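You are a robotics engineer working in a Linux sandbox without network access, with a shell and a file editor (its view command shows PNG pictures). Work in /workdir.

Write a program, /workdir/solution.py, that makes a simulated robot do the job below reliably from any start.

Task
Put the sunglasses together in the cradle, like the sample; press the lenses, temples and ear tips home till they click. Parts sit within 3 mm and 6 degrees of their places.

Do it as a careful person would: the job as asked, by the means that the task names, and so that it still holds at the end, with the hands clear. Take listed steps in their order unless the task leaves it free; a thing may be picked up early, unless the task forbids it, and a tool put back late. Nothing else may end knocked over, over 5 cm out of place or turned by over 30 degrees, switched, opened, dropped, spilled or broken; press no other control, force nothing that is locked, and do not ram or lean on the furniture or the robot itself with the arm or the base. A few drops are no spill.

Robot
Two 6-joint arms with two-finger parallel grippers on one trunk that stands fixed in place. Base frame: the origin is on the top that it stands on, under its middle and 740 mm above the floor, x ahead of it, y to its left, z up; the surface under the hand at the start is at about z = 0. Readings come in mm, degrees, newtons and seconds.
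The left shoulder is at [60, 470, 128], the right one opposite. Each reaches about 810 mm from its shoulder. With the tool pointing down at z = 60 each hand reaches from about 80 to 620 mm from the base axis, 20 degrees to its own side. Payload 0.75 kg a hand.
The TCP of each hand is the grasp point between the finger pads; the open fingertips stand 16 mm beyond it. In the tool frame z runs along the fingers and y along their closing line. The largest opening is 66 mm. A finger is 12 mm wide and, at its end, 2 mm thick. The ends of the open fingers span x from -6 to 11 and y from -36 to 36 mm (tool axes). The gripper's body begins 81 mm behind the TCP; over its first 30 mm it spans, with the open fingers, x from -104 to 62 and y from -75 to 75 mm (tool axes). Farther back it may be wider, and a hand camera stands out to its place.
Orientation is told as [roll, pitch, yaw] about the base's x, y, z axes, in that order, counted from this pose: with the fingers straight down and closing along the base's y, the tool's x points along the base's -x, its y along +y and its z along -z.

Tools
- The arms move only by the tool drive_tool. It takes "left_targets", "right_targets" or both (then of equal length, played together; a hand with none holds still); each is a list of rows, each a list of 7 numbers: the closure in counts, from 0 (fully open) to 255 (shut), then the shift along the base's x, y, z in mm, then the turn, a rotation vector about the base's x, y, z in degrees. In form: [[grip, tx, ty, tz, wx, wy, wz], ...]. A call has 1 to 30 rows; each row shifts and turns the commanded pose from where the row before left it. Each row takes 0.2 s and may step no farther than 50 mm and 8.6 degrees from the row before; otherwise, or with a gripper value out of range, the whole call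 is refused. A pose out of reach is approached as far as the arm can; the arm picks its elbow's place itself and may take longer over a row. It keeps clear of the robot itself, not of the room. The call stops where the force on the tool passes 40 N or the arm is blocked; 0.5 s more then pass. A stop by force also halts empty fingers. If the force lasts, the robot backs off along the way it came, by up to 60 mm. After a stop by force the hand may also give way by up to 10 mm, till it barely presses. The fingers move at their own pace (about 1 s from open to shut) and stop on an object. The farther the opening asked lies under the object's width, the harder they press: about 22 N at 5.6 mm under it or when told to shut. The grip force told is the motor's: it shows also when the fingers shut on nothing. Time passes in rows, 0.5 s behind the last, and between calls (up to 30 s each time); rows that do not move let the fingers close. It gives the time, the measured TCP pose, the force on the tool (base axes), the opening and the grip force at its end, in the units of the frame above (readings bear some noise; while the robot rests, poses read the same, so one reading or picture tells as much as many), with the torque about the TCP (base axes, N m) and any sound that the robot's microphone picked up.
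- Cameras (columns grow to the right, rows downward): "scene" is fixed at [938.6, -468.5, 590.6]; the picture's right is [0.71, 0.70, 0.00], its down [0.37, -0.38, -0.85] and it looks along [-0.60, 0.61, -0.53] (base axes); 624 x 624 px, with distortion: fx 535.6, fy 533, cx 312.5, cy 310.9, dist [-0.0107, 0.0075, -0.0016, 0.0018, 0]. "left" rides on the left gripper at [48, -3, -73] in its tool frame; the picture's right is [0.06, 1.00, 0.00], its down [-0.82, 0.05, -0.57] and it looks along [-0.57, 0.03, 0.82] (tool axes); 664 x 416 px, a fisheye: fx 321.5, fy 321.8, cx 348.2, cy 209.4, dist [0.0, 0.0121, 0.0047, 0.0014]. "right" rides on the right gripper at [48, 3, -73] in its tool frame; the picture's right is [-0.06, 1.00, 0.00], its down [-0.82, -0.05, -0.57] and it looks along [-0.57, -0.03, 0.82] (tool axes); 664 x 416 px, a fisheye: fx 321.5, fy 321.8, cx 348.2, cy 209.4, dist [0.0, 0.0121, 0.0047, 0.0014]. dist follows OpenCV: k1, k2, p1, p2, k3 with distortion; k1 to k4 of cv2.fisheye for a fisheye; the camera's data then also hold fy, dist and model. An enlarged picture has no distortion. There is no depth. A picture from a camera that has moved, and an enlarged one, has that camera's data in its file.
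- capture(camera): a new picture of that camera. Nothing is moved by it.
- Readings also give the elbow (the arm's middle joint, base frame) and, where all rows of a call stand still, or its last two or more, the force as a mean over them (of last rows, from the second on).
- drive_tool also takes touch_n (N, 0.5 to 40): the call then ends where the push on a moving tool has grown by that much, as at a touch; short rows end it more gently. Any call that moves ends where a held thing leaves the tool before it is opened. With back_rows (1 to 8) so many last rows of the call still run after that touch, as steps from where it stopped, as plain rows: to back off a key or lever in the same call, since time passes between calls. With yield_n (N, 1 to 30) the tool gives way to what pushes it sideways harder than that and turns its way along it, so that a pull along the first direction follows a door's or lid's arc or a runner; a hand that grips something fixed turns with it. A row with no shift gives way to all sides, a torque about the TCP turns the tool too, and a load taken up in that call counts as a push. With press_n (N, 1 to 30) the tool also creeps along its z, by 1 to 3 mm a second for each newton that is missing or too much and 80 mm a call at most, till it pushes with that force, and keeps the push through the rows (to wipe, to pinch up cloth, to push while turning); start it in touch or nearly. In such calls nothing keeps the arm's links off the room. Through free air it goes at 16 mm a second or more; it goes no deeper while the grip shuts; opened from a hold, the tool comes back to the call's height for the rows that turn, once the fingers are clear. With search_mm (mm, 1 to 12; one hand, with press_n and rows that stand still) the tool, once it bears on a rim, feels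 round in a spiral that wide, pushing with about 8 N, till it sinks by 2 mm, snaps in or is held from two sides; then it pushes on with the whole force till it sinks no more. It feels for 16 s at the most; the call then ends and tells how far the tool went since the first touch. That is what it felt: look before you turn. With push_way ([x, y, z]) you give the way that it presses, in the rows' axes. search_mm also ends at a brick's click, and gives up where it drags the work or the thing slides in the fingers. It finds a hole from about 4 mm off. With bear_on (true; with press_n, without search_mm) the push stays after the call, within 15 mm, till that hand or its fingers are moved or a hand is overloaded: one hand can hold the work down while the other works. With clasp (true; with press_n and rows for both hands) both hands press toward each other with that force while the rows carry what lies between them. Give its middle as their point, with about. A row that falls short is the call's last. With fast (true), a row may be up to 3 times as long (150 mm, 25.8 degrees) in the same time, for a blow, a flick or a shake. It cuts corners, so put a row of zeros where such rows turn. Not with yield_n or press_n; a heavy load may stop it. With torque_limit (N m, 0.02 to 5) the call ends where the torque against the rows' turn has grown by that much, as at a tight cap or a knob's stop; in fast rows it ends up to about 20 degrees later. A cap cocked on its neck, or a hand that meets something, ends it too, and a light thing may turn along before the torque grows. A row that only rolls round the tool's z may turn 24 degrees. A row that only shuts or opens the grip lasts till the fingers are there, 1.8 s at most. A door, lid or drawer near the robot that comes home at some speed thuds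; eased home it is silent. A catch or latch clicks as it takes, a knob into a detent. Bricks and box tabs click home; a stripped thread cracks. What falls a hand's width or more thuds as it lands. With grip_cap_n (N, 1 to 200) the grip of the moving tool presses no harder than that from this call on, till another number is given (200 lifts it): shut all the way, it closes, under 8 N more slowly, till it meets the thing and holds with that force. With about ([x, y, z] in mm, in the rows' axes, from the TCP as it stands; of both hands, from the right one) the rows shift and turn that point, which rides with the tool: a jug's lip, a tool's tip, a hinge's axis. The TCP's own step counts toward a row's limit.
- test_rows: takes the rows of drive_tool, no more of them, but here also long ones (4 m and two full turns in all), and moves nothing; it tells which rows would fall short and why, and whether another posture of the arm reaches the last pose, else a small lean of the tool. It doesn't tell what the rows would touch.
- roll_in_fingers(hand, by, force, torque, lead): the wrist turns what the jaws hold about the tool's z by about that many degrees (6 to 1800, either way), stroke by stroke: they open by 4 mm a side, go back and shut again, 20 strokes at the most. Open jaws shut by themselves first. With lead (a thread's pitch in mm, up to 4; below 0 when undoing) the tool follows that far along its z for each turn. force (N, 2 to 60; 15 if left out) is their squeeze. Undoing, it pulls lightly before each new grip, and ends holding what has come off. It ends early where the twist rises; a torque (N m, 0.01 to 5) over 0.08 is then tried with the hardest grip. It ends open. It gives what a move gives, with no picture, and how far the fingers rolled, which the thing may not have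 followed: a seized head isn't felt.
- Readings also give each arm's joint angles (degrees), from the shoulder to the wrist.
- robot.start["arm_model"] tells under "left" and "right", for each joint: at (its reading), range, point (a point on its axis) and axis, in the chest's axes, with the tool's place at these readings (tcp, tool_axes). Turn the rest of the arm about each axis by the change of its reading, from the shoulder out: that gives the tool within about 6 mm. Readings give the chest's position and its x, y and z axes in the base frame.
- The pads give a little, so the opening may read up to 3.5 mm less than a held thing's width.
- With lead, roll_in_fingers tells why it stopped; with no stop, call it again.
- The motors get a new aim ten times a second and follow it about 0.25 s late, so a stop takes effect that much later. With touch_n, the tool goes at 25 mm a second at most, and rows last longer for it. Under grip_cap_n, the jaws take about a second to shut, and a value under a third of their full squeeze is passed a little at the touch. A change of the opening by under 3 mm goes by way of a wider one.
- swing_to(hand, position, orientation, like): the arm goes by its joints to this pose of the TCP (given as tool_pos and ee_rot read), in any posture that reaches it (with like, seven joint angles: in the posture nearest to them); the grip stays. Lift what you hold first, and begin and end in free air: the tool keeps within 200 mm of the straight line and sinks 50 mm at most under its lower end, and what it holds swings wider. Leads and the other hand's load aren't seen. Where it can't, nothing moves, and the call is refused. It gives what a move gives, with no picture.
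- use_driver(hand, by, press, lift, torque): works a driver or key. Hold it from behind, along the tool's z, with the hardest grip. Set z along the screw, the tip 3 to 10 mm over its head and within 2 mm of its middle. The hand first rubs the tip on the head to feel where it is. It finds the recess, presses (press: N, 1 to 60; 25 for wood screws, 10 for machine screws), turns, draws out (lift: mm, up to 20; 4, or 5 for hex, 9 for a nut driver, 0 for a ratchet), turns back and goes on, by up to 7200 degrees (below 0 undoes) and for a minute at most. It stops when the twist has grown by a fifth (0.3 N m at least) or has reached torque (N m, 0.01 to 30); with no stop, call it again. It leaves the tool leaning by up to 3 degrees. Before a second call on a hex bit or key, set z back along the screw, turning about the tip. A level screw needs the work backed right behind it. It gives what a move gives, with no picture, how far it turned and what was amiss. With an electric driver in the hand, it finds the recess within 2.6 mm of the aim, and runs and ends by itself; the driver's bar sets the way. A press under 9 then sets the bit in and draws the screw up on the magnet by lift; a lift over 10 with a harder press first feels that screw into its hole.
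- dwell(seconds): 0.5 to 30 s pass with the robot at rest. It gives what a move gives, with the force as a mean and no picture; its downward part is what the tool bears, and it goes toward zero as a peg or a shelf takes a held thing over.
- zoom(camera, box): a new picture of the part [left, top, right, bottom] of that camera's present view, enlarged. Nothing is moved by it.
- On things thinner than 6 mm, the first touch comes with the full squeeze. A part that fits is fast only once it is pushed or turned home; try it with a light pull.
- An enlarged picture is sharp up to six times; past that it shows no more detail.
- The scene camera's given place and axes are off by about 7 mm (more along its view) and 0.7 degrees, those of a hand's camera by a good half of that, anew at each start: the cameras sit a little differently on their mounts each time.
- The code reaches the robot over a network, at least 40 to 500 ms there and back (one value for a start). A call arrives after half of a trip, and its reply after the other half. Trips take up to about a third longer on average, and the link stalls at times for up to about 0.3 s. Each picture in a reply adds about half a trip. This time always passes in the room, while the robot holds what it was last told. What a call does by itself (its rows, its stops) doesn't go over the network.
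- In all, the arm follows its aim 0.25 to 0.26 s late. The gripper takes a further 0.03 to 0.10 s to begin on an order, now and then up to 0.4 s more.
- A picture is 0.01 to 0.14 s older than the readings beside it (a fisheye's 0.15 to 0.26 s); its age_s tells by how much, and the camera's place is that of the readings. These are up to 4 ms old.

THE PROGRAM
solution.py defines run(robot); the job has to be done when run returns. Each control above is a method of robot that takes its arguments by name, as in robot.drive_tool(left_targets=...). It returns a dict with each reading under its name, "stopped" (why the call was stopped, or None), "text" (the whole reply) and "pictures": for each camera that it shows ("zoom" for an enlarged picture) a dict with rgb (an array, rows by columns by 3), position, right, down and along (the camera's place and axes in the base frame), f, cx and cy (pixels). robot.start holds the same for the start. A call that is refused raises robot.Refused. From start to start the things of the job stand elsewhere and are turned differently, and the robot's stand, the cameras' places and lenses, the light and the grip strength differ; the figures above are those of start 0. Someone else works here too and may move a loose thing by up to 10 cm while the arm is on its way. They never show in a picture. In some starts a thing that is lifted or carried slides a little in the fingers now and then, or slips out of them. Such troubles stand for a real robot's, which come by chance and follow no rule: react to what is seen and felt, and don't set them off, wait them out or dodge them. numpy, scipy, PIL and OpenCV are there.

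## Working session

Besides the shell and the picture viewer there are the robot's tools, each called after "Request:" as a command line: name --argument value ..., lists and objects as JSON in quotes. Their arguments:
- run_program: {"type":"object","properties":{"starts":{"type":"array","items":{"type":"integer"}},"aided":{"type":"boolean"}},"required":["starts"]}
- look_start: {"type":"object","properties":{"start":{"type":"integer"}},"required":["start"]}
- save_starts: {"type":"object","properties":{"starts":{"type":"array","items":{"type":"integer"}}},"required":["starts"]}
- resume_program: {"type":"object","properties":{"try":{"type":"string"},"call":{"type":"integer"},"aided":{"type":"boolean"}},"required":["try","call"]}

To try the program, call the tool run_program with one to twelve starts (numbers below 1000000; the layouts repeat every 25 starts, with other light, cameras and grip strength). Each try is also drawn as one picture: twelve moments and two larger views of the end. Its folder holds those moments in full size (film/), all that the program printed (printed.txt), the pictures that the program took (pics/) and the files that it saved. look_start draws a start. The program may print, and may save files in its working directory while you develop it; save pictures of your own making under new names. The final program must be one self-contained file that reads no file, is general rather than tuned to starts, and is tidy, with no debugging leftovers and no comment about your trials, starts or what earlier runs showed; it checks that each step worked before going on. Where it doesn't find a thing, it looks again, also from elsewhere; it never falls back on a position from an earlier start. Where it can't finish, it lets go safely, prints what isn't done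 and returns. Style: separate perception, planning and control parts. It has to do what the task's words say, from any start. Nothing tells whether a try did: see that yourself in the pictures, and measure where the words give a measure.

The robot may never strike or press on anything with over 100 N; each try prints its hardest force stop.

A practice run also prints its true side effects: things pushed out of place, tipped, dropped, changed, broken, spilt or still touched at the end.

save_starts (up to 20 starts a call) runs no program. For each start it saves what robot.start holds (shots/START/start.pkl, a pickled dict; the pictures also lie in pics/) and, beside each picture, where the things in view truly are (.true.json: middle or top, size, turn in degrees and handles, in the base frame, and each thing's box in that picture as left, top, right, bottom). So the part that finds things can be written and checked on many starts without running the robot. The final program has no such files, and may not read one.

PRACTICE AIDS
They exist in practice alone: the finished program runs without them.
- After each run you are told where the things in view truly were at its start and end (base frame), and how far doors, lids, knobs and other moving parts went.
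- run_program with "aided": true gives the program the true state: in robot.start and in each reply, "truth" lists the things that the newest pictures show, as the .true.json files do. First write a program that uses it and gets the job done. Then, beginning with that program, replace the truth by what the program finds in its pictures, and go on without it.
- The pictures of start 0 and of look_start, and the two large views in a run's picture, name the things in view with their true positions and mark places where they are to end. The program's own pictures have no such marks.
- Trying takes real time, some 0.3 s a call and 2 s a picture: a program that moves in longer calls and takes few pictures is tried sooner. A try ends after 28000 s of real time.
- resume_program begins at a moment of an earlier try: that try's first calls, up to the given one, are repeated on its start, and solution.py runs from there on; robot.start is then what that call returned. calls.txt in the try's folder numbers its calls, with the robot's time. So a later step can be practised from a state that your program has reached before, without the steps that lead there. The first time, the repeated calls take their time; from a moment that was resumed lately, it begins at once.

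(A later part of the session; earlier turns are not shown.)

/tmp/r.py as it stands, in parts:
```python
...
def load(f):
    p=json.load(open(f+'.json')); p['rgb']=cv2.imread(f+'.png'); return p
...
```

```bash
cd /workdir && cat src/d_edges.py dev/shapes0.py dev/fitlib.py
```

```text
class Picture:
    """A camera picture with its lens model."""

    def __init__(self, data):
        self.rgb = np.ascontiguousarray(data["rgb"], np.float32)
        self.focal = np.array([data["f"], data.get("fy", data["f"])], float)
        self.centre = np.array([data["cx"], data["cy"]], float)
        self.model = data.get("model", "pinhole")
        self.dist = np.array(data.get("dist", np.zeros(5)), float)
        self.told_pose = pose(Rotation.from_matrix(np.c_[data["right"], data["down"], data["along"]]).as_matrix(),
                              data["position"])
        self.size = np.array(self.rgb.shape[1::-1])

    def project(self, points):
        """Pixels of points in the camera's frame."""
        flat = points[..., :2] / np.maximum(points[..., 2:], 1e-3)
        square = (flat ** 2).sum(-1, keepdims=True)
        k = self.dist
        if self.model == "fisheye":
            radius = np.sqrt(square) + 1e-9
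            angle = np.arctan(radius)
            flat = flat * angle / radius * np.polyval([k[3], k[2], k[1], k[0], 1], angle ** 2)
        elif self.model == "radial":
            skew = np.array([k[3], k[2]])
            flat = flat * (np.polyval([k[4], k[1], k[0], 1], square) + 2 * (flat @ skew)[..., None]) + square * skew
        return flat * self.focal + self.centre

    def holds(self, pixels, margin=0):
        return ((pixels >= margin) & (pixels <= self.size - 1 - margin)).all(-1)

    def colours(self, pixels):
        return cv2.remap(self.rgb, pixels.astype(np.float32), None, cv2.INTER_LINEAR, borderMode=cv2.BORDER_REPLICATE)


def redness(rgb):
    """High on the red parts, low on the lenses, near 0 on grey and cream in any light."""
    log = np.log(rgb + 12)
    return log[..., 0] + 0.6 * log[..., 2] - 1.6 * log[..., 1]


def darkness(rgb):
    return -np.log(rgb.max(-1) + 12)


def greenness(rgb):
    return -redness(rgb) - 0.3 * np.log(rgb[..., 0] + 12)


def visible_outlines(picture, placed, spacing=6.0):
    """Sample points on the outlines that the picture should show of the (shape, pose in the camera) pairs.

    Gives for each pair the points in the shape's frame, the outward normals in the picture and the colours.
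    """
    drawn, corners, pixels, edges = [], [], [], []
    for number, (shape, where) in enumerate(placed):
        seen = carry(where, shape.points)
        spots = np.clip(picture.project(seen), -2e4, 2e4).astype(np.float32)
        found = [np.zeros((0, 3), int)]
        for first, last, colour in shape.solids:
            if seen[first:last, 2].min() > 4:
                hull = first + cv2.convexHull(spots[first:last], returnPoints=False).ravel()
                drawn.append((norm(seen[first:last].mean(0)), number * 8 + colour, spots[hull]))
                if colour != PLAIN:
                    found.append(np.c_[hull, np.r_[hull[1:], hull[0]], np.full(len(hull), colour)])
        for first, last, colour in shape.lines:
            if seen[first] @ where[:3, 2] < -0.2 * norm(seen[first]):
                ring = np.arange(first, last)
                found.append(np.c_[np.roll(ring, -1), ring, np.full(len(ring), colour)])
        corners.append(seen)
        pixels.append(spots)
        edges.append(np.vstack(found))
    labels = np.zeros(picture.rgb.shape[:2], np.uint8)
    for _, label, hull in sorted(drawn, key=lambda solid: -solid[0]):
        cv2.fillConvexPoly(labels, np.round(hull * 8).astype(np.int32), int(label), shift=3)

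    def label_at(spots):
        spots = np.clip(np.round(spots).astype(int), 0, picture.size - 1)
        return labels[spots[:, 1], spots[:, 0]]

    outlines = []
    for number, ((shape, _), spots, edge) in enumerate(zip(placed, pixels, edges)):
        along = spots[edge[:, 1]] - spots[edge[:, 0]]
        lengths = np.minimum(np.linalg.norm(along, axis=1), 3000)
        ends = np.cumsum(lengths)
        marks = np.arange(spacing / 2, ends[-1] if len(ends) else 0, spacing)
        which = np.minimum(np.searchsorted(ends, marks), len(ends) - 1)
        share = 1 - (ends[which] - marks) / lengths[which]
        first, second, colour = edge[which].T
        points = shape.points[first] + share[:, None] * (shape.points[second] - shape.points[first])
        spot = picture.project(carry(placed[number][1], points))
        normal = unit(along[which, ::-1] * [1, -1])
        inner, outer, beyond = (label_at(spot + normal * step) for step in (-1.5, 2, 5))
        solid = (inner == number * 8 + colour) & (outer % 8 != colour) & (beyond % 8 != colour)
        line = (inner // 8 == number) & (inner % 8 != BLACK) & (inner == beyond) & (inner == label_at(spot - 5 * normal))
        keep = np.where(colour >= STROKE, line, solid) & picture.holds(spot, 6)
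        outlines.append((points[keep], normal[keep], colour[keep], (first[keep], second[keep], share[keep])))
    return outlines


def find_edges(picture, spots, normals, colours, reach):
    """How far along each normal the picture shows an edge of that colour, and whether it shows one."""
    span = int(np.ceil(reach.max())) + 6
    steps = np.arange(-span, span + 1)
    track = spots[:, None] + steps[None, :, None] * normals[:, None]
    aside = (normals[:, ::-1] * [1, -1])[:, None]
    rgb = sum(picture.colours(track + aside * step) for step in (-1.3, 0, 1.3)) / 3
    kind = colours[:, None]
    level = np.where(kind == RED, redness(rgb), np.where(kind == GREEN, greenness(rgb), darkness(rgb)))
    step_height = cv2.filter2D(level, -1, np.array([[0.2, 0.4, 0.4, 0, -0.4, -0.4, -0.2]]))
    stroke_depth = np.minimum(level - np.roll(level, 4, 1), level - np.roll(level, -4, 1))
    strength = np.where(kind == STROKE, 1.5 * stroke_depth, np.where(kind == STEEL, np.abs(step_height), step_height))
    peak = (strength >= np.roll(strength, 1, 1)) & (strength >= np.roll(strength, -1, 1))
    near = steps / (reach[:, None] + 1)
    score = np.tanh(strength / 0.45) * (1 - 0.5 * near ** 2) * (np.abs(near) <= 1) * peak
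    best, rows = score.argmax(1).clip(5, 2 * span - 5), np.arange(len(spots))
    found = (score[rows, best] > 0) & (strength[rows, best] > 0.16)

    window = rgb[rows[:, None], best[:, None] + np.arange(-5, 6)]
    contrast = window[:, 1:3].mean(1) - window[:, 8:10].mean(1)
    slope = np.maximum(np.einsum("nsc,nc->ns", window[:, 1:-2] - window[:, 2:-1], contrast), 0)
    slope = np.maximum(slope - 0.25 * slope.max(1, keepdims=True), 0)
    fine = slope @ np.arange(-3.5, 4) / (slope.sum(1) + 1e-9)
    grey = window.mean(2)
    dip = np.maximum(np.minimum(grey[:, :1], grey[:, -1:]) - grey, 0) ** 2
    fine = np.where(colours == STROKE, dip @ np.arange(-5, 6) / (dip.sum(1) + 1e-9), fine)
    return steps[best] + fine, found


PLAIN, RED, GREEN, BLACK, STEEL, STROKE, HOLLOW = range(1, 8)
class Shape:
    def __init__(self, solids, lines=()):
        pieces = list(solids) + list(lines)
        ends = np.cumsum([0] + [len(points) for points, _ in pieces])
        spans = [(ends[i], ends[i + 1], colour) for i, (_, colour) in enumerate(pieces)]
        self.points = np.vstack([points for points, _ in pieces])
        self.solids, self.lines = spans[:len(solids)], spans[len(solids):]
def rounded(circles, grow=0.0, n=7):
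    c=np.asarray(circles,float); d=np.roll(c,-1,0)-c
    a=np.arctan2(d[:,1],d[:,0])-np.arccos(-d[:,2]/np.hypot(d[:,0],d[:,1]))
    a0=np.roll(a,1); ang=a0[:,None]+((a-a0)%(2*np.pi))[:,None]*np.linspace(0,1,n)
    return (c[:,None,:2]+(c[:,None,2:]+grow)*np.stack([np.cos(ang),np.sin(ang)],-1)).reshape(-1,2)
def at_z(o,z): return np.c_[o,np.full(len(o),z)]
def stack(*layers): return np.vstack([at_z(o,z) for o,z in layers])
def disc(x,y,r,n=16):
    a=np.arange(n)*2*np.pi/n; return np.c_[x+r*np.cos(a),y+r*np.sin(a)]
def oblong(x,y,a,b,r,n=4): return rounded([(x+(a-r)*i,y+(b-r)*j,r) for i,j in((1,1),(-1,1),(-1,-1),(1,-1))],0,n)
def mirror(pieces): return list(pieces)+[((p*[-1,1,1])[::-1],c) for p,c in pieces]
def ring(inner,outer,z0,z1,col):
    n=len(inner)
    return [(stack(*[(np.vstack([inner[[i-1,i]],outer[[i-1,i]]]),z) for z in(z0,z1)]),col) for i in range(n)]
P0=dict(c0x=50,c0y=11.7,c0r=11,c1x=19.5,c1y=10,c1r=11.5,c2x=29,c2y=-9,c2r=11,c3x=45.5,c3y=-7.3,c3r=11,
  p0y=-7,p1x=33.8,p1y=27.5,p2x=36.7,p2y=-25.2,p3x=78.5,p3y=11.3,pr=3,ph1=5.5,ph2=9,pr2=1.1,
  ro=2,ri=-1.4,rl=-3.6,rh=5.5,lh=1.5,bx=68.7,by=11,ba=6.3,bb=8.3,bh=13,br=1.5,ha=2.3,hb=4.3,gy=10,gb=2.5,gz0=1,gz1=5,
  nx=9,ny=0,na=0.48,nl=4,nt=1,nz0=4,nz1=11,lo=-1.8,le=1.0)
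def circ(p): return [(p[f'c{i}x'],p[f'c{i}y'],p[f'c{i}r']) for i in range(4)]
def cradle(p):
    pin=lambda x,y:(stack((disc(x,y,p['pr']),0),(disc(x,y,p['pr']),p['ph1']),(disc(x,y,p['pr2']),p['ph2'])),BLACK)
    s=[pin(0,p['p0y'])]+mirror([pin(p[f'p{i}x'],p[f'p{i}y']) for i in(1,2,3)])
    return Shape(s,mirror([(at_z(rounded(circ(p)),0),STROKE)]))
def frame(p):
    c=circ(p); o,i,l=rounded(c,p['ro']),rounded(c,p['ri']),rounded(c,p['rl'])
    b=oblong(p['bx'],p['by'],p['ba'],p['bb'],p['br']); b2=oblong(p['bx'],p['by'],p['ba']-.3,p['bb']-.3,p['br']-.3)
    n=oblong(0,0,p['nt'],p['nl'],0.6)@turn(Z*p['na'])[:2,:2].T+[p['nx'],p['ny']]
    g=oblong(0,p['gy'],8,p['gb'],0.1,2)
    s=mirror(ring(i,o,0,p['rh'],RED)+ring(l,o,0,p['lh'],RED)+[(stack((b2,0),(b,.3),(b,p['bh']-.3),(b2,p['bh'])),RED),(stack((n,p['nz0']),(n,p['nz1'])),RED)])+[(stack((g,p['gz0']),(g,p['gz1'])),RED)]
    return Shape(s,mirror([(at_z(oblong(p['bx'],p['by'],p['ha'],p['hb'],0.05,2),p['bh']),HOLLOW)]))
def lens(p,side):
    c=circ(p); e=p['le']
    v=stack(*[(rounded(c,p['lo']-e*(1-np.cos(a))),5-e+e*np.sin(a)) for a in (0,.5,1,1.57)])
    return Shape([(v*[side,1,1],GREEN)])
import sys,pickle,json,glob
for f in ('src/a_geometry.py','dev/shapes0.py','src/d_edges.py'): exec(open('/workdir/'+f).read())
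np.set_printoptions(suppress=True,precision=2,linewidth=200)
def loadpic(f):
    p=json.load(open(f+'.json')); p['rgb']=cv2.imread(f+'.png')[:,:,::-1]; return Picture(p)
def measure(pic,shape,M,reach):
    pts,n,col,idx=visible_outlines(pic,[(shape,M)],4)[0]
    u=pic.project(carry(M,pts))
    if len(u)==0: return None
    d,ok=find_edges(pic,u,n,col,np.full(len(u),float(reach)))
    return pts,n,col,idx,u+n*d[:,None],ok,u
def pjac(pic,M,pts,n):
    u=pic.project(carry(M,pts)); J=[]
    for k in range(6):
        e=np.zeros(6); e[k]=1e-3 if k<3 else 1e-5
        J.append(((pic.project(carry(nudged(M,e),pts))-u)*n).sum(1)/e[k])
    return u,np.array(J).T
def track(pic,shape,M,reaches=(60,40,25,15,10,6,4,3),sig=(10,10,10,.1,.1,.1)):
    for reach in reaches:
        m=measure(pic,shape,M,reach)
        if m is None: return M,0,9
        pts,n,col,idx,t,ok,_=m
        for it in range(4):
            u,J=pjac(pic,M,pts,n); r=((t-u)*n).sum(1); w=ok/(1+(r/(reach/(2+it)))**2)**2/reach**2
            M=nudged(M,np.linalg.solve(J.T@(J*w[:,None])+np.diag(1/np.array(sig)**2),J.T@(w*r)))
    return M,(ok&(abs(r)<1.5)).mean(),np.median(abs(r[ok]))
def overlay(pic,shape,M,reach=4,s=1):
    im=cv2.resize(pic.rgb[:,:,::-1].astype(np.uint8),None,fx=s,fy=s,interpolation=cv2.INTER_CUBIC); m=measure(pic,shape,M,reach)
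    if m:
      for u,t,ok in zip(m[6],m[4],m[5]):
        a=(u+.5)*s-.5; b=a+(t-u)*s*5*ok
        cv2.line(im,tuple((a*8).astype(int)),tuple((b*8).astype(int)),(0,255,255),1,cv2.LINE_AA,3)
        cv2.circle(im,tuple((a*8).astype(int)),6,(255,255,0) if ok else (255,0,255),-1,cv2.LINE_AA,3)
    return im
def sheet(ims,cols,sz,f='/tmp/m.jpg'):
    ims=[cv2.resize(i,(sz,int(sz*ims[0].shape[0]/ims[0].shape[1])),interpolation=cv2.INTER_AREA) for i in ims]
    while len(ims)%cols: ims.append(ims[0]*0)
    cv2.imwrite(f,np.vstack([np.hstack(ims[i:i+cols]) for i in range(0,len(ims),cols)]))
def fit_shape(views,p,free,reaches=(8,6,4,3,3),prior=3.0):
    """views: [pic, maker, M]"""
    p=dict(p); p0=dict(p)
    for reach in reaches:
        H=np.eye(len(free))/prior**2; g=np.array([p0[k]-p[k] for k in free])/prior**2; back=[]; R=[]
        cache={}
        for v in views:
            pic,mk,M=v
            if mk not in cache: cache[mk]=(mk(p),[mk({**p,k:p[k]+1e-3}).points for k in free])
            sh,alt=cache[mk]; M=v[2]=track(pic,sh,M,(reach,))[0]
            pts,n,col,(a,b,s),t,ok,_=measure(pic,sh,M,reach); u,J=pjac(pic,M,pts,n); r=((t-u)*n).sum(1); w=ok/(1+(r/(reach/3))**2)**2
            A=np.array([((pic.project(carry(M,V[a]+s[:,None]*(V[b]-V[a])))-u)*n).sum(1)/1e-3 for V in alt]).T
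            Hp=np.linalg.inv(J.T@(J*w[:,None])+np.diag([1e-2]*3+[100]*3)); B=A.T@(J*w[:,None])
            H+=A.T@(A*w[:,None])-B@Hp@B.T; g+=A.T@(w*r)-B@Hp@J.T@(w*r); back.append((Hp@J.T@(w*r),Hp@B.T)); R.append(r[ok])
        d=np.linalg.solve(H,g)
        for k,x in zip(free,d): p[k]+=x
        for v,(a,b) in zip(views,back): v[2]=nudged(v[2],a-b@d)
        print('reach',reach,'med',np.median(abs(np.concatenate(R))).round(3))
    sd=np.sqrt(np.diag(np.linalg.inv(H)))
    print(', '.join(f'{k}={p[k]:.2f}'+(f'(±{s:.1f})' if s>.1 else '') for k,s in zip(free,sd)))
    return p
def align(pic,shape,M,feat):
    """coarse: shift by mask correlation (camera rotation)"""
    m=np.zeros(pic.rgb.shape[:2],np.float32); u=pic.project(carry(M,shape.points)); off=pic.size/2-u.mean(0)
    if np.ptp(u,axis=0).max()>700: off*=0
    for a,b,c in shape.solids: cv2.fillConvexPoly(m,cv2.convexHull((u[a:b]+off).astype(np.int32)),1)
    m=cv2.GaussianBlur(m,(0,0),3)-cv2.GaussianBlur(m,(0,0),12); F=feat(pic.rgb); F=F-cv2.GaussianBlur(F,(0,0),25)
    c=cv2.matchTemplate(cv2.copyMakeBorder(F,250,250,250,250,cv2.BORDER_CONSTANT,value=0),m,cv2.TM_CCORR)
    d=np.array(cv2.minMaxLoc(c)[3])-250+off
    c0=np.clip(u.mean(0),0,pic.size); a=unit(np.r_[(c0-pic.centre)/pic.focal,1]); b=unit(np.r_[(c0+d-pic.centre)/pic.focal,1])
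    return pose(turn(np.cross(a,b)))@M
```

```bash
cd /workdir && cat dev/ctl0.py dev/e3.py; cat /tmp/f.py; cat dev/mont.py dev/plot.py
```

```text
import pickle
from scipy.spatial import ConvexHull
def finger_solid(opening,g):
    return np.vstack([box((-3,8),(opening/2*g,(opening/2+2)*g),(16,)),box((-30,35),((opening/2+3)*g,(opening/2+31)*g),(-46,-81))])
_hs={}
def hand_planes(opening):
    k=round(opening)
    if k not in _hs:
        S=HAND_BODY+[finger_solid(k,g) for g in(1,-1)]
        E=[np.unique(ConvexHull(s).equations.round(6),axis=0) for s in S]
        _hs[k]=(np.vstack(S),np.vstack(E),np.cumsum([0]+[len(e) for e in E[:-1]]))
    return _hs[k]
def seg_dist(P,a,b):
    t=np.clip((P-a)@(b-a)/((b-a)@(b-a)),0,1); return np.linalg.norm(P-a-t[:,None]*(b-a),axis=1)
def clearance(L,q,opening,sph):
    T=L.tool(q); pts=L.links(q)[1]; V,E,idx=hand_planes(opening)
    own=np.c_[np.linspace(L.shoulder-Z*90,L.shoulder,3),[70,62,55]]; own=np.vstack([own,np.c_[np.linspace(pts[1],pts[2],7)[1:5],[45,30,30,30]]])
    s=np.vstack([sph,own]); P=carry(inverse(T),s[:,:3])
    d=(np.maximum.reduceat(P@E[:,:3].T+E[:,3],idx,axis=1).min(1)-s[:,3]).min()
    return min(d,carry(T,V)[:,2].min()-25,(seg_dist(sph[:,:3],pts[2],pts[3])-sph[:,3]).min()-45)
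def in_range(L,q):
    return q is not None and (q>L.limits[:,0]+6*DEG).all() and (q<L.limits[:,1]-6*DEG).all() and q[4]>15*DEG and q[2]>33*DEG and abs(q[3])<120*DEG
MAST=np.array([(-max(z-70,0)*.3,0,z,50 if z<60 else 36 if z<110 else 24) for z in range(15,620,25)],float)
def zoom_box(pic,n,half):
    K=np.array([[pic.focal[0],0,pic.centre[0]],[0,pic.focal[1],pic.centre[1]],[0,0,1]]);D=pic.dist
    want=np.array([n[0]-half,n[1]-half,n[0]+half,n[1]+half])
    b=cv2.fisheye.distortPoints(want.reshape(1,2,2),K,D).ravel()
    for i in range(30):
        c=cv2.fisheye.undistortPoints(np.array([[b[[0,1]],b[[2,1]],b[[0,3]],b[[2,3]]]]),K,D)[0]
        got=np.r_[c.min(0),c.max(0)]
        b+=0.6*(want-got)*pic.focal[0]/(1+n[0]**2+n[1]**2+2*half**2)
    return [float(np.clip(b[0],0,640)),float(np.clip(b[1],0,390)),float(np.clip(b[2],24,664)),float(np.clip(b[3],24,416))]
class Arm:
    def __init__(s,robot,h):
        s.r=robot;s.h=h;s.L=Linkage(robot.start,h);s.last=robot.start;s.q=s.L.read(robot.start);s.g=0;s.pic=Picture(robot.start['pictures'][h])
        s.cam=inverse(s.L.tool(s.q))@s.pic.told_pose; s.log=[]
        T=pose(TOOL_DOWN,(s.L.tool(s.q)[:3,3]+Z*25).round()); s.aim=s.L.solve(T)
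        s.got(robot.swing_to(hand=h,position=T[:3,3].tolist(),orientation=[0,0,0]),[s.aim])
    def got(s,r,Q):
        s.last=r; s.q=s.L.read(r); s.log.append((np.array(Q),s.q,{k:v for k,v in r.items() if k not in('truth','pictures','text')}))
        ex=[l for l in r['text'].split('\n') if not l.startswith(('t:','left_','right_','chest','left joints','right joints'))]
        if ex: print('  EXTRA',ex)
    def send(s,Q,**k):
        for i in range(0,len(Q),30):
            rows=[]
            for q in Q[i:i+30]:
                d=difference(s.L.tool(q),s.L.tool(s.aim)); s.aim=q.copy(); rows.append([int(s.g)]+np.r_[d[:3],d[3:]/DEG].round(5).tolist())
            s.got(s.r.drive_tool(**{s.h+'_targets':rows},**k),Q[i:i+30])
    def dense(s,W):
        Q=[]
        for a,b in zip(W,W[1:]):
            n=1
            while True:
                T=[s.L.tool(q) for q in np.linspace(a,b,n+1)]; D=np.array([difference(y,x) for x,y in zip(T,T[1:])])
                m=max(np.linalg.norm(D[:,:3],axis=1).max()/45,np.linalg.norm(D[:,3:],axis=1).max()/(8.3*DEG))
                if m<=1: break
                n=int(np.ceil(n*m))
            Q+=list(np.linspace(a,b,n+1)[1:])
        return Q
    def plan(s,q,sph,margin=20):
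        for up in (0,10,20,30,45):
            u=np.array([0,-up*DEG*.6,-up*DEG*.4,0,0,0]); Q=s.dense([s.aim,s.aim+u,q+u,q] if up else [s.aim,q])
            if all(clearance(s.L,x,66,sph)>margin and x[2]>20*DEG for x in Q): return Q
    def zoom_at(s,P,rad):
        c=carry(inverse(s.L.tool(s.q)@s.cam),P); return s.zoom_n(c[:2]/c[2],rad/c[2])
    def zoom_n(s,n,half): return s.r.zoom(camera=s.h,box=zoom_box(s.pic,n,half))['pictures']['zoom']
def truth_spheres(truth):
    S=[MAST]
    for t in truth:
        if 'size' not in t: continue
        F=flat_pose(*t['centre'][:2],0,t['yaw']*DEG)
        if t['name']=='mounted sample': S.append(np.c_[carry(F,[(x,5,z) for x in(-66,66) for z in range(20,171,15)]),np.full(22,20)])
        if 'temple' in t['name'] or 'tip' in t['name']: S.append(np.array([(*t['centre'][:2],z,13) for z in np.arange(t['foot_top_z'][1]-8,10,-15)]).reshape(-1,4))
    return np.vstack(S)
def polar_pose(L,heading,r,z,pitch):
    h=heading*DEG*(1 if L.side=='right' else -1)
    return pose(turn(Z*h)@turn(Y*pitch*DEG)@TOOL_DOWN,[L.shoulder[0]+r*np.cos(h),L.shoulder[1]+r*np.sin(h),z])
def run(robot):
    A={h:Arm(robot,h) for h in SIDES}; log=[]; truth={}; rng=np.random.default_rng(1)
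    def upd(r):
        for t in r['truth']:
            if 'size' in t: truth[(t['name'],)+tuple(t['centre'])]=t
    upd(robot.start)
    def keep(p,a,name,t=None): p.update(h=a.h,q=a.q,name=name,truth=t,w=a.last[a.h+'_gripper_width'],call=len(a.log)); log.append(p)
    try:
        for a in A.values():
            for hd in (50,85,115,15):
                q=a.L.solve(polar_pose(a.L,hd,270,290,10)); a.send(a.dense([a.aim,q])+[q])
                r=robot.capture(camera=a.h); upd(r); keep(r['pictures'][a.h],a,'survey')
            for g in (0,100,200):
                a.g=g; a.send([a.aim]*2); keep(a.zoom_n([0,0],.5 if g==0 else .36),a,'finger')
            a.g=0; a.park=a.aim
        r=robot.capture(camera='scene'); keep(r['pictures']['scene'],a,'scene'); upd(r)
        sph=truth_spheres(truth.values())
        for a in A.values():
            o=A['left' if a.h=='right' else 'right']; T=o.L.tool(o.q)
            sp=np.vstack([sph,[(*carry(T,[0,0,z]),r) for z,r in((-20,70),(-100,115),(-200,60))]])
            for t in truth.values():
                n={'frame cradle':20,'sunglasses frame':6,'left tinted lens':2,'right tinted lens':2,'left temple':4,'right temple':4,'ear tip':4,'mounted sample':5}.get(t['name'],0)
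                c=np.array(t['centre']); rad=max(t['size'])*.55+12
                if t['name']!='frame cradle' and c[1]*a.L.shoulder[1]<0: continue
                for i in range(1500):
                    if n==0: break
                    tilt=rng.uniform(0,65)*DEG; d=rng.uniform(-np.pi,np.pi); R=turn(tilt*np.array([np.cos(d),np.sin(d),0]))@turn(Z*rng.uniform(-np.pi,np.pi))@TOOL_DOWN
                    dist=rng.uniform(.9,1.35)*max(150,rad*1.9); T=pose(R,c-R@carry(a.cam,unit(np.array([0,rng.uniform(-.25,-.1),1]))*dist))
                    q=a.L.solve(T)
                    if not in_range(a.L,q) or clearance(a.L,q,66,sp)<35 or a.L.links(q)[1][:,0].min()<-100 or T[0,3]<-60 or abs(q[5]-a.aim[5])>2.0+i/300: continue
                    if t['size'][2]>50 and (T@a.cam)[2,3]-c[2]>.75*dist: continue
                    Q=a.plan(q,sp,28)
                    if Q is None: continue
                    a.send(Q+[q]*2); keep(a.zoom_at(c,rad),a,t['name'],t); n-=1
            a.send(a.plan(a.park,sp,20))
    finally:
        pickle.dump(dict(pics=log,moves={h:a.log for h,a in A.items()},truth=list(truth.values()),start={k:v for k,v in robot.start.items() if k!='pictures'}),open('log.pkl','wb'))
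exec(open('/workdir/dev/fitlib.py').read())
L=pickle.load(open('/workdir/runs/005_start19/log.pkl','rb'))
XC=flat_pose(277,-45,12,-163*DEG); XF=flat_pose(443,-30,0,112*DEG)@pose(None,[0,-1,0])
lensL=lambda p:lens(p,-1); lensR=lambda p:lens(p,1)
views=[];nl=0
def add(pic,mk,Xo,feat):
    sh=mk(P0); M=align(pic,sh,inverse(pic.told_pose)@Xo,feat); M,a,b=track(pic,sh,M,(30,25,15,10,6,4)); print(len(views),round(a,2),round(b,2),end=' | ')
    views.append([pic,mk,M])
blob=lambda rgb:cv2.morphologyEx(darkness(rgb),cv2.MORPH_TOPHAT,np.ones((31,31)))
for d in L:
    pic=Picture(d)
    if d['name']=='cradle': add(pic,cradle,XC,blob)
    if d['name'] in('frame','rim'): add(pic,frame,XF,redness)
    if d['name']=='lens':
        nl+=1
        add(pic,*((lensL,flat_pose(305,-211,16,96*DEG)@pose(None,[34.5,-1,0])) if nl<4 else (lensR,flat_pose(315,-299,16,96*DEG)@pose(None,[-34.5,-1,0]))),lambda r:-redness(r))
d='/workdir/runs/003_start19/pics/'
add(loadpic(d+'001_zoom'),cradle,XC,blob); add(loadpic(d+'002_zoom'),frame,XF,redness)
p=fit_shape(views,P0,[k for k in P0 if k not in('p3x','p3y','nz0')],(10,8,6,4,3,3))
pickle.dump(p,open('/workdir/dev/p1.pkl','wb'))
sheet([overlay(pic,mk(p),M) for pic,mk,M in [views[i] for i in (1,5,10,12,14,19)]],3,664)
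#!/usr/bin/env python3
import sys,cv2,numpy as np
# mont.py out cols size files...
out=sys.argv[1]; cols=int(sys.argv[2]); sz=int(sys.argv[3]); ims=[]
for f in sys.argv[4:]:
    i=cv2.imread(f)
    if i is None: continue
    s=sz/i.shape[1]; i=cv2.resize(i,None,fx=s,fy=s,interpolation=cv2.INTER_AREA if s<1 else cv2.INTER_CUBIC)
    cv2.putText(i,f.split('/')[-1][:-4],(3,14),0,0.5,(0,255,255),1)
    ims.append(i)
rows=[]
for r in range(0,len(ims),cols):
    sub=ims[r:r+cols]; h=max(i.shape[0] for i in sub)
    row=np.zeros((h,sz*cols,3),np.uint8)
    for k,i in enumerate(sub): row[:i.shape[0],k*sz:k*sz+min(sz,i.shape[1])]=i[:,:sz]
    rows.append(row)
cv2.imwrite(out,np.vstack(rows))
import numpy as np,cv2
COL=[(200,60,0),(0,0,220),(0,150,0),(0,140,220),(160,0,160),(90,90,90)]
def panel(series,w=700,h=180,title='',line=True):
    im=np.full((h,w,3),255,np.uint8)
    S=[(np.arange(len(s)),np.asarray(s)) if not isinstance(s,tuple) else (np.asarray(s[0]),np.asarray(s[1])) for s in series]
    X=np.concatenate([s[0] for s in S]);Y=np.concatenate([s[1] for s in S])
    x0,x1,y0,y1=np.nanmin(X),np.nanmax(X)+1e-9,np.nanmin(Y),np.nanmax(Y)+1e-9
    fx=lambda x:(50+(x-x0)/(x1-x0)*(w-60)); fy=lambda y:(h-18-(y-y0)/(y1-y0)*(h-30))
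    def ticks(a,b):
        s=10**np.floor(np.log10((b-a)/2.5)); s*= 5 if (b-a)/s>15 else 2 if (b-a)/s>7 else 1
        return np.arange(np.ceil(a/s),np.floor(b/s)+1)*s
    for t in ticks(y0,y1): cv2.line(im,(50,int(fy(t))),(w,int(fy(t))),(220,)*3); cv2.putText(im,f'{t:.4g}',(2,int(fy(t))+4),0,.35,(0,0,0))
    for t in ticks(x0,x1): cv2.line(im,(int(fx(t)),0),(int(fx(t)),h-14),(220,)*3); cv2.putText(im,f'{t:.4g}',(int(fx(t))-8,h-3),0,.35,(0,0,0))
    for k,(x,y) in enumerate(S):
        ok=np.isfinite(y); P=np.c_[fx(x[ok]),fy(y[ok])].round().astype(np.int32)
        if line: cv2.polylines(im,[P],False,COL[k%6],1,cv2.LINE_AA)
        for p in P: cv2.circle(im,tuple(map(int,p)),2 if len(P)<400 else 0,COL[k%6],-1)
    cv2.putText(im,title,(55,11),0,.4,(0,0,0))
    return im
def save(rows,f='/tmp/p.png'): cv2.imwrite(f,np.vstack([np.hstack(r) for r in rows]))
```

```bash
cd /workdir && python3 - <<'E'
import pickle,cv2,numpy as np
for s in (19,4,6):
    L=pickle.load(open(f'runs/008_start{s}/log.pkl','rb'))
    from collections import Counter
    print(s,Counter((p['h'],p['name']) for p in L['pics']))
    for t in L['truth']: print('  ',t)
L=pickle.load(open(f'runs/008_start19/log.pkl','rb'))
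ims=[cv2.resize(p['rgb'][:,:,::-1],(400,400),interpolation=cv2.INTER_AREA) for p in L['pics'] if 'temple' in p['name'] or 'tip' in p['name']]
while len(ims)%4: ims.append(ims[0]*0)
cv2.imwrite('/tmp/m.jpg',np.vstack([np.hstack(ims[i:i+4]) for i in range(0,len(ims),4)]))
E
```

```text
19 Counter({('left', 'frame cradle'): 20, ('right', 'frame cradle'): 20, ('left', 'ear tip'): 8, ('right', 'sunglasses frame'): 6, ('left', 'mounted sample'): 5, ('left', 'survey'): 4, ('right', 'survey'): 4, ('left', 'left temple'): 4, ('left', 'right temple'): 4, ('left', 'finger'): 3, ('right', 'finger'): 3, ('right', 'left tinted lens'): 2, ('right', 'right tinted lens'): 2, ('right', 'scene'): 1})
   {'name': 'frame cradle', 'centre': [277.0, -45.0, 11.0], 'size': [190.0, 84.0, 21.0], 'yaw': -163.0, 'tilt': 0, 'foot_top_z': [0.0, 21.0]}
   {'name': 'sunglasses frame', 'centre': [443.0, -30.0, 7.0], 'size': [150.0, 46.0, 13.0], 'yaw': 112.0, 'tilt': 0, 'foot_top_z': [0.0, 13.0]}
   {'name': 'left tinted lens', 'centre': [305.0, -211.0, 19.0], 'size': [49.0, 38.0, 5.0], 'yaw': 96.0, 'tilt': 0, 'foot_top_z': [16.0, 21.0]}
   {'name': 'right tinted lens', 'centre': [315.0, -299.0, 19.0], 'size': [49.0, 38.0, 5.0], 'yaw': 96.0, 'tilt': 0, 'foot_top_z': [16.0, 21.0]}
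   {'name': 'left temple', 'centre': [346.0, 231.0, 62.0], 'size': [9.0, 14.0, 102.0], 'yaw': 83.0, 'tilt': 0, 'foot_top_z': [11.0, 113.0]}
   {'name': 'right temple', 'centre': [355.0, 309.0, 62.0], 'size': [9.0, 14.0, 102.0], 'yaw': 83.0, 'tilt': 0, 'foot_top_z': [11.0, 113.0]}
   {'name': 'ear tip', 'centre': [438.0, 220.0, 41.0], 'size': [10.0, 25.0, 58.0], 'yaw': 83.0, 'tilt': 0, 'foot_top_z': [12.0, 70.0]}
   {'name': 'ear tip', 'centre': [447.0, 299.0, 41.0], 'size': [10.0, 25.0, 58.0], 'yaw': 83.0, 'tilt': 0, 'foot_top_z': [12.0, 70.0]}
   {'name': 'job tray', 'centre': [395.0, 265.0, 14.0], 'size': [200.0, 210.0, 28.0], 'yaw': 83.0, 'tilt': 0, 'foot_top_z': [0.0, 28.0]}
   {'name': 'job tray', 'centre': [266.0, -260.0, 8.0], 'size': [200.0, 210.0, 16.0], 'yaw': 96.0, 'tilt': 0, 'foot_top_z': [0.0, 16.0]}
   {'name': 'mounted sample', 'centre': [117.0, 160.0, 90.0], 'size': [180.0, 90.0, 179.0], 'yaw': 116.0, 'tilt': 0, 'foot_top_z': [0.0, 179.0]}
4 Counter({('left', 'frame cradle'): 20, ('right', 'frame cradle'): 20, ('left', 'ear tip'): 8, ('right', 'sunglasses frame'): 6, ('right', 'mounted sample'): 5, ('left', 'survey'): 4, ('right', 'survey'): 4, ('left', 'left temple'): 4, ('left', 'right temple'): 4, ('left', 'finger'): 3, ('right', 'finger'): 3, ('right', 'left tinted lens'): 2, ('right', 'right tinted lens'): 2, ('right', 'scene'): 1})
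   {'name': 'frame cradle', 'centre': [301.0, 16.0, 11.0], 'size': [190.0, 84.0, 21.0], 'yaw': 24.0, 'tilt': 0, 'foot_top_z': [0.0, 21.0]}
   {'name': 'sunglasses frame', 'centre': [160.0, -281.0, 14.0], 'size': [150.0, 46.0, 13.0], 'yaw': -26.0, 'tilt': 7, 'foot_top_z': [-1.0, 30.0]}
   {'name': 'left tinted lens', 'centre': [343.0, -234.0, 19.0], 'size': [49.0, 38.0, 5.0], 'yaw': 93.0, 'tilt': 0, 'foot_top_z': [16.0, 21.0]}
   {'name': 'right tinted lens', 'centre': [348.0, -322.0, 19.0], 'size': [49.0, 38.0, 5.0], 'yaw': 93.0, 'tilt': 0, 'foot_top_z': [16.0, 21.0]}
   {'name': 'left temple', 'centre': [385.0, 246.0, 62.0], 'size': [9.0, 14.0, 102.0], 'yaw': 86.0, 'tilt': 0, 'foot_top_z': [11.0, 113.0]}
   {'name': 'right temple', 'centre': [390.0, 325.0, 62.0], 'size': [9.0, 14.0, 102.0], 'yaw': 86.0, 'tilt': 0, 'foot_top_z': [11.0, 113.0]}
   {'name': 'ear tip', 'centre': [477.0, 240.0, 41.0], 'size': [10.0, 25.0, 58.0], 'yaw': 86.0, 'tilt': 0, 'foot_top_z': [12.0, 70.0]}
   {'name': 'ear tip', 'centre': [482.0, 319.0, 41.0], 'size': [10.0, 25.0, 58.0], 'yaw': 86.0, 'tilt': 0, 'foot_top_z': [12.0, 70.0]}
   {'name': 'job tray', 'centre': [301.0, -281.0, 8.0], 'size': [200.0, 210.0, 16.0], 'yaw': 93.0, 'tilt': 0, 'foot_top_z': [0.0, 16.0]}
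   {'name': 'mounted sample', 'centre': [111.0, -45.0, 90.0], 'size': [180.0, 90.0, 179.0], 'yaw': 85.0, 'tilt': 0, 'foot_top_z': [0.0, 179.0]}
   {'name': 'job tray', 'centre': [432.0, 283.0, 14.0], 'size': [200.0, 210.0, 28.0], 'yaw': 86.0, 'tilt': 0, 'foot_top_z': [0.0, 28.0]}
6 Counter({('left', 'frame cradle'): 20, ('right', 'frame cradle'): 20, ('left', 'sunglasses frame'): 6, ('right', 'ear tip'): 6, ('right', 'mounted sample'): 5, ('left', 'survey'): 4, ('right', 'survey'): 4, ('right', 'left temple'): 4, ('right', 'right temple'): 4, ('left', 'finger'): 3, ('right', 'finger'): 3, ('left', 'left tinted lens'): 2, ('left', 'right tinted lens'): 2, ('right', 'scene'): 1})
   {'name': 'frame cradle', 'centre': [191.0, 71.0, 11.0], 'size': [190.0, 84.0, 21.0], 'yaw': 76.0, 'tilt': 0, 'foot_top_z': [0.0, 21.0]}
   {'name': 'sunglasses frame', 'centre': [212.0, 249.0, 17.0], 'size': [150.0, 46.0, 13.0], 'yaw': -168.0, 'tilt': 5, 'foot_top_z': [4.0, 29.0]}
   {'name': 'left tinted lens', 'centre': [90.0, 265.0, 19.0], 'size': [49.0, 38.0, 5.0], 'yaw': -90.0, 'tilt': 0, 'foot_top_z': [16.0, 21.0]}
   {'name': 'right tinted lens', 'centre': [90.0, 354.0, 19.0], 'size': [49.0, 38.0, 5.0], 'yaw': -90.0, 'tilt': 0, 'foot_top_z': [16.0, 21.0]}
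   {'name': 'left temple', 'centre': [141.0, -206.0, 62.0], 'size': [9.0, 14.0, 102.0], 'yaw': -75.0, 'tilt': 0, 'foot_top_z': [11.0, 113.0]}
   {'name': 'right temple', 'centre': [162.0, -281.0, 62.0], 'size': [9.0, 14.0, 102.0], 'yaw': -75.0, 'tilt': 0, 'foot_top_z': [11.0, 113.0]}
   {'name': 'ear tip', 'centre': [52.0, -229.0, 41.0], 'size': [10.0, 25.0, 58.0], 'yaw': -75.0, 'tilt': 0, 'foot_top_z': [12.0, 70.0]}
   {'name': 'ear tip', 'centre': [73.0, -306.0, 41.0], 'size': [10.0, 25.0, 58.0], 'yaw': -75.0, 'tilt': 0, 'foot_top_z': [12.0, 70.0]}
   {'name': 'mounted sample', 'centre': [395.0, -73.0, 90.0], 'size': [180.0, 90.0, 179.0], 'yaw': -105.0, 'tilt': 0, 'foot_top_z': [0.0, 179.0]}
   {'name': 'job tray', 'centre': [135.0, 309.0, 8.0], 'size': [200.0, 210.0, 16.0], 'yaw': -90.0, 'tilt': 0, 'foot_top_z': [0.0, 16.0]}
   {'name': 'job tray', 'centre': [108.0, -255.0, 14.0], 'size': [200.0, 210.0, 28.0], 'yaw': -75.0, 'tilt': 0, 'foot_top_z': [0.0, 28.0]}
```

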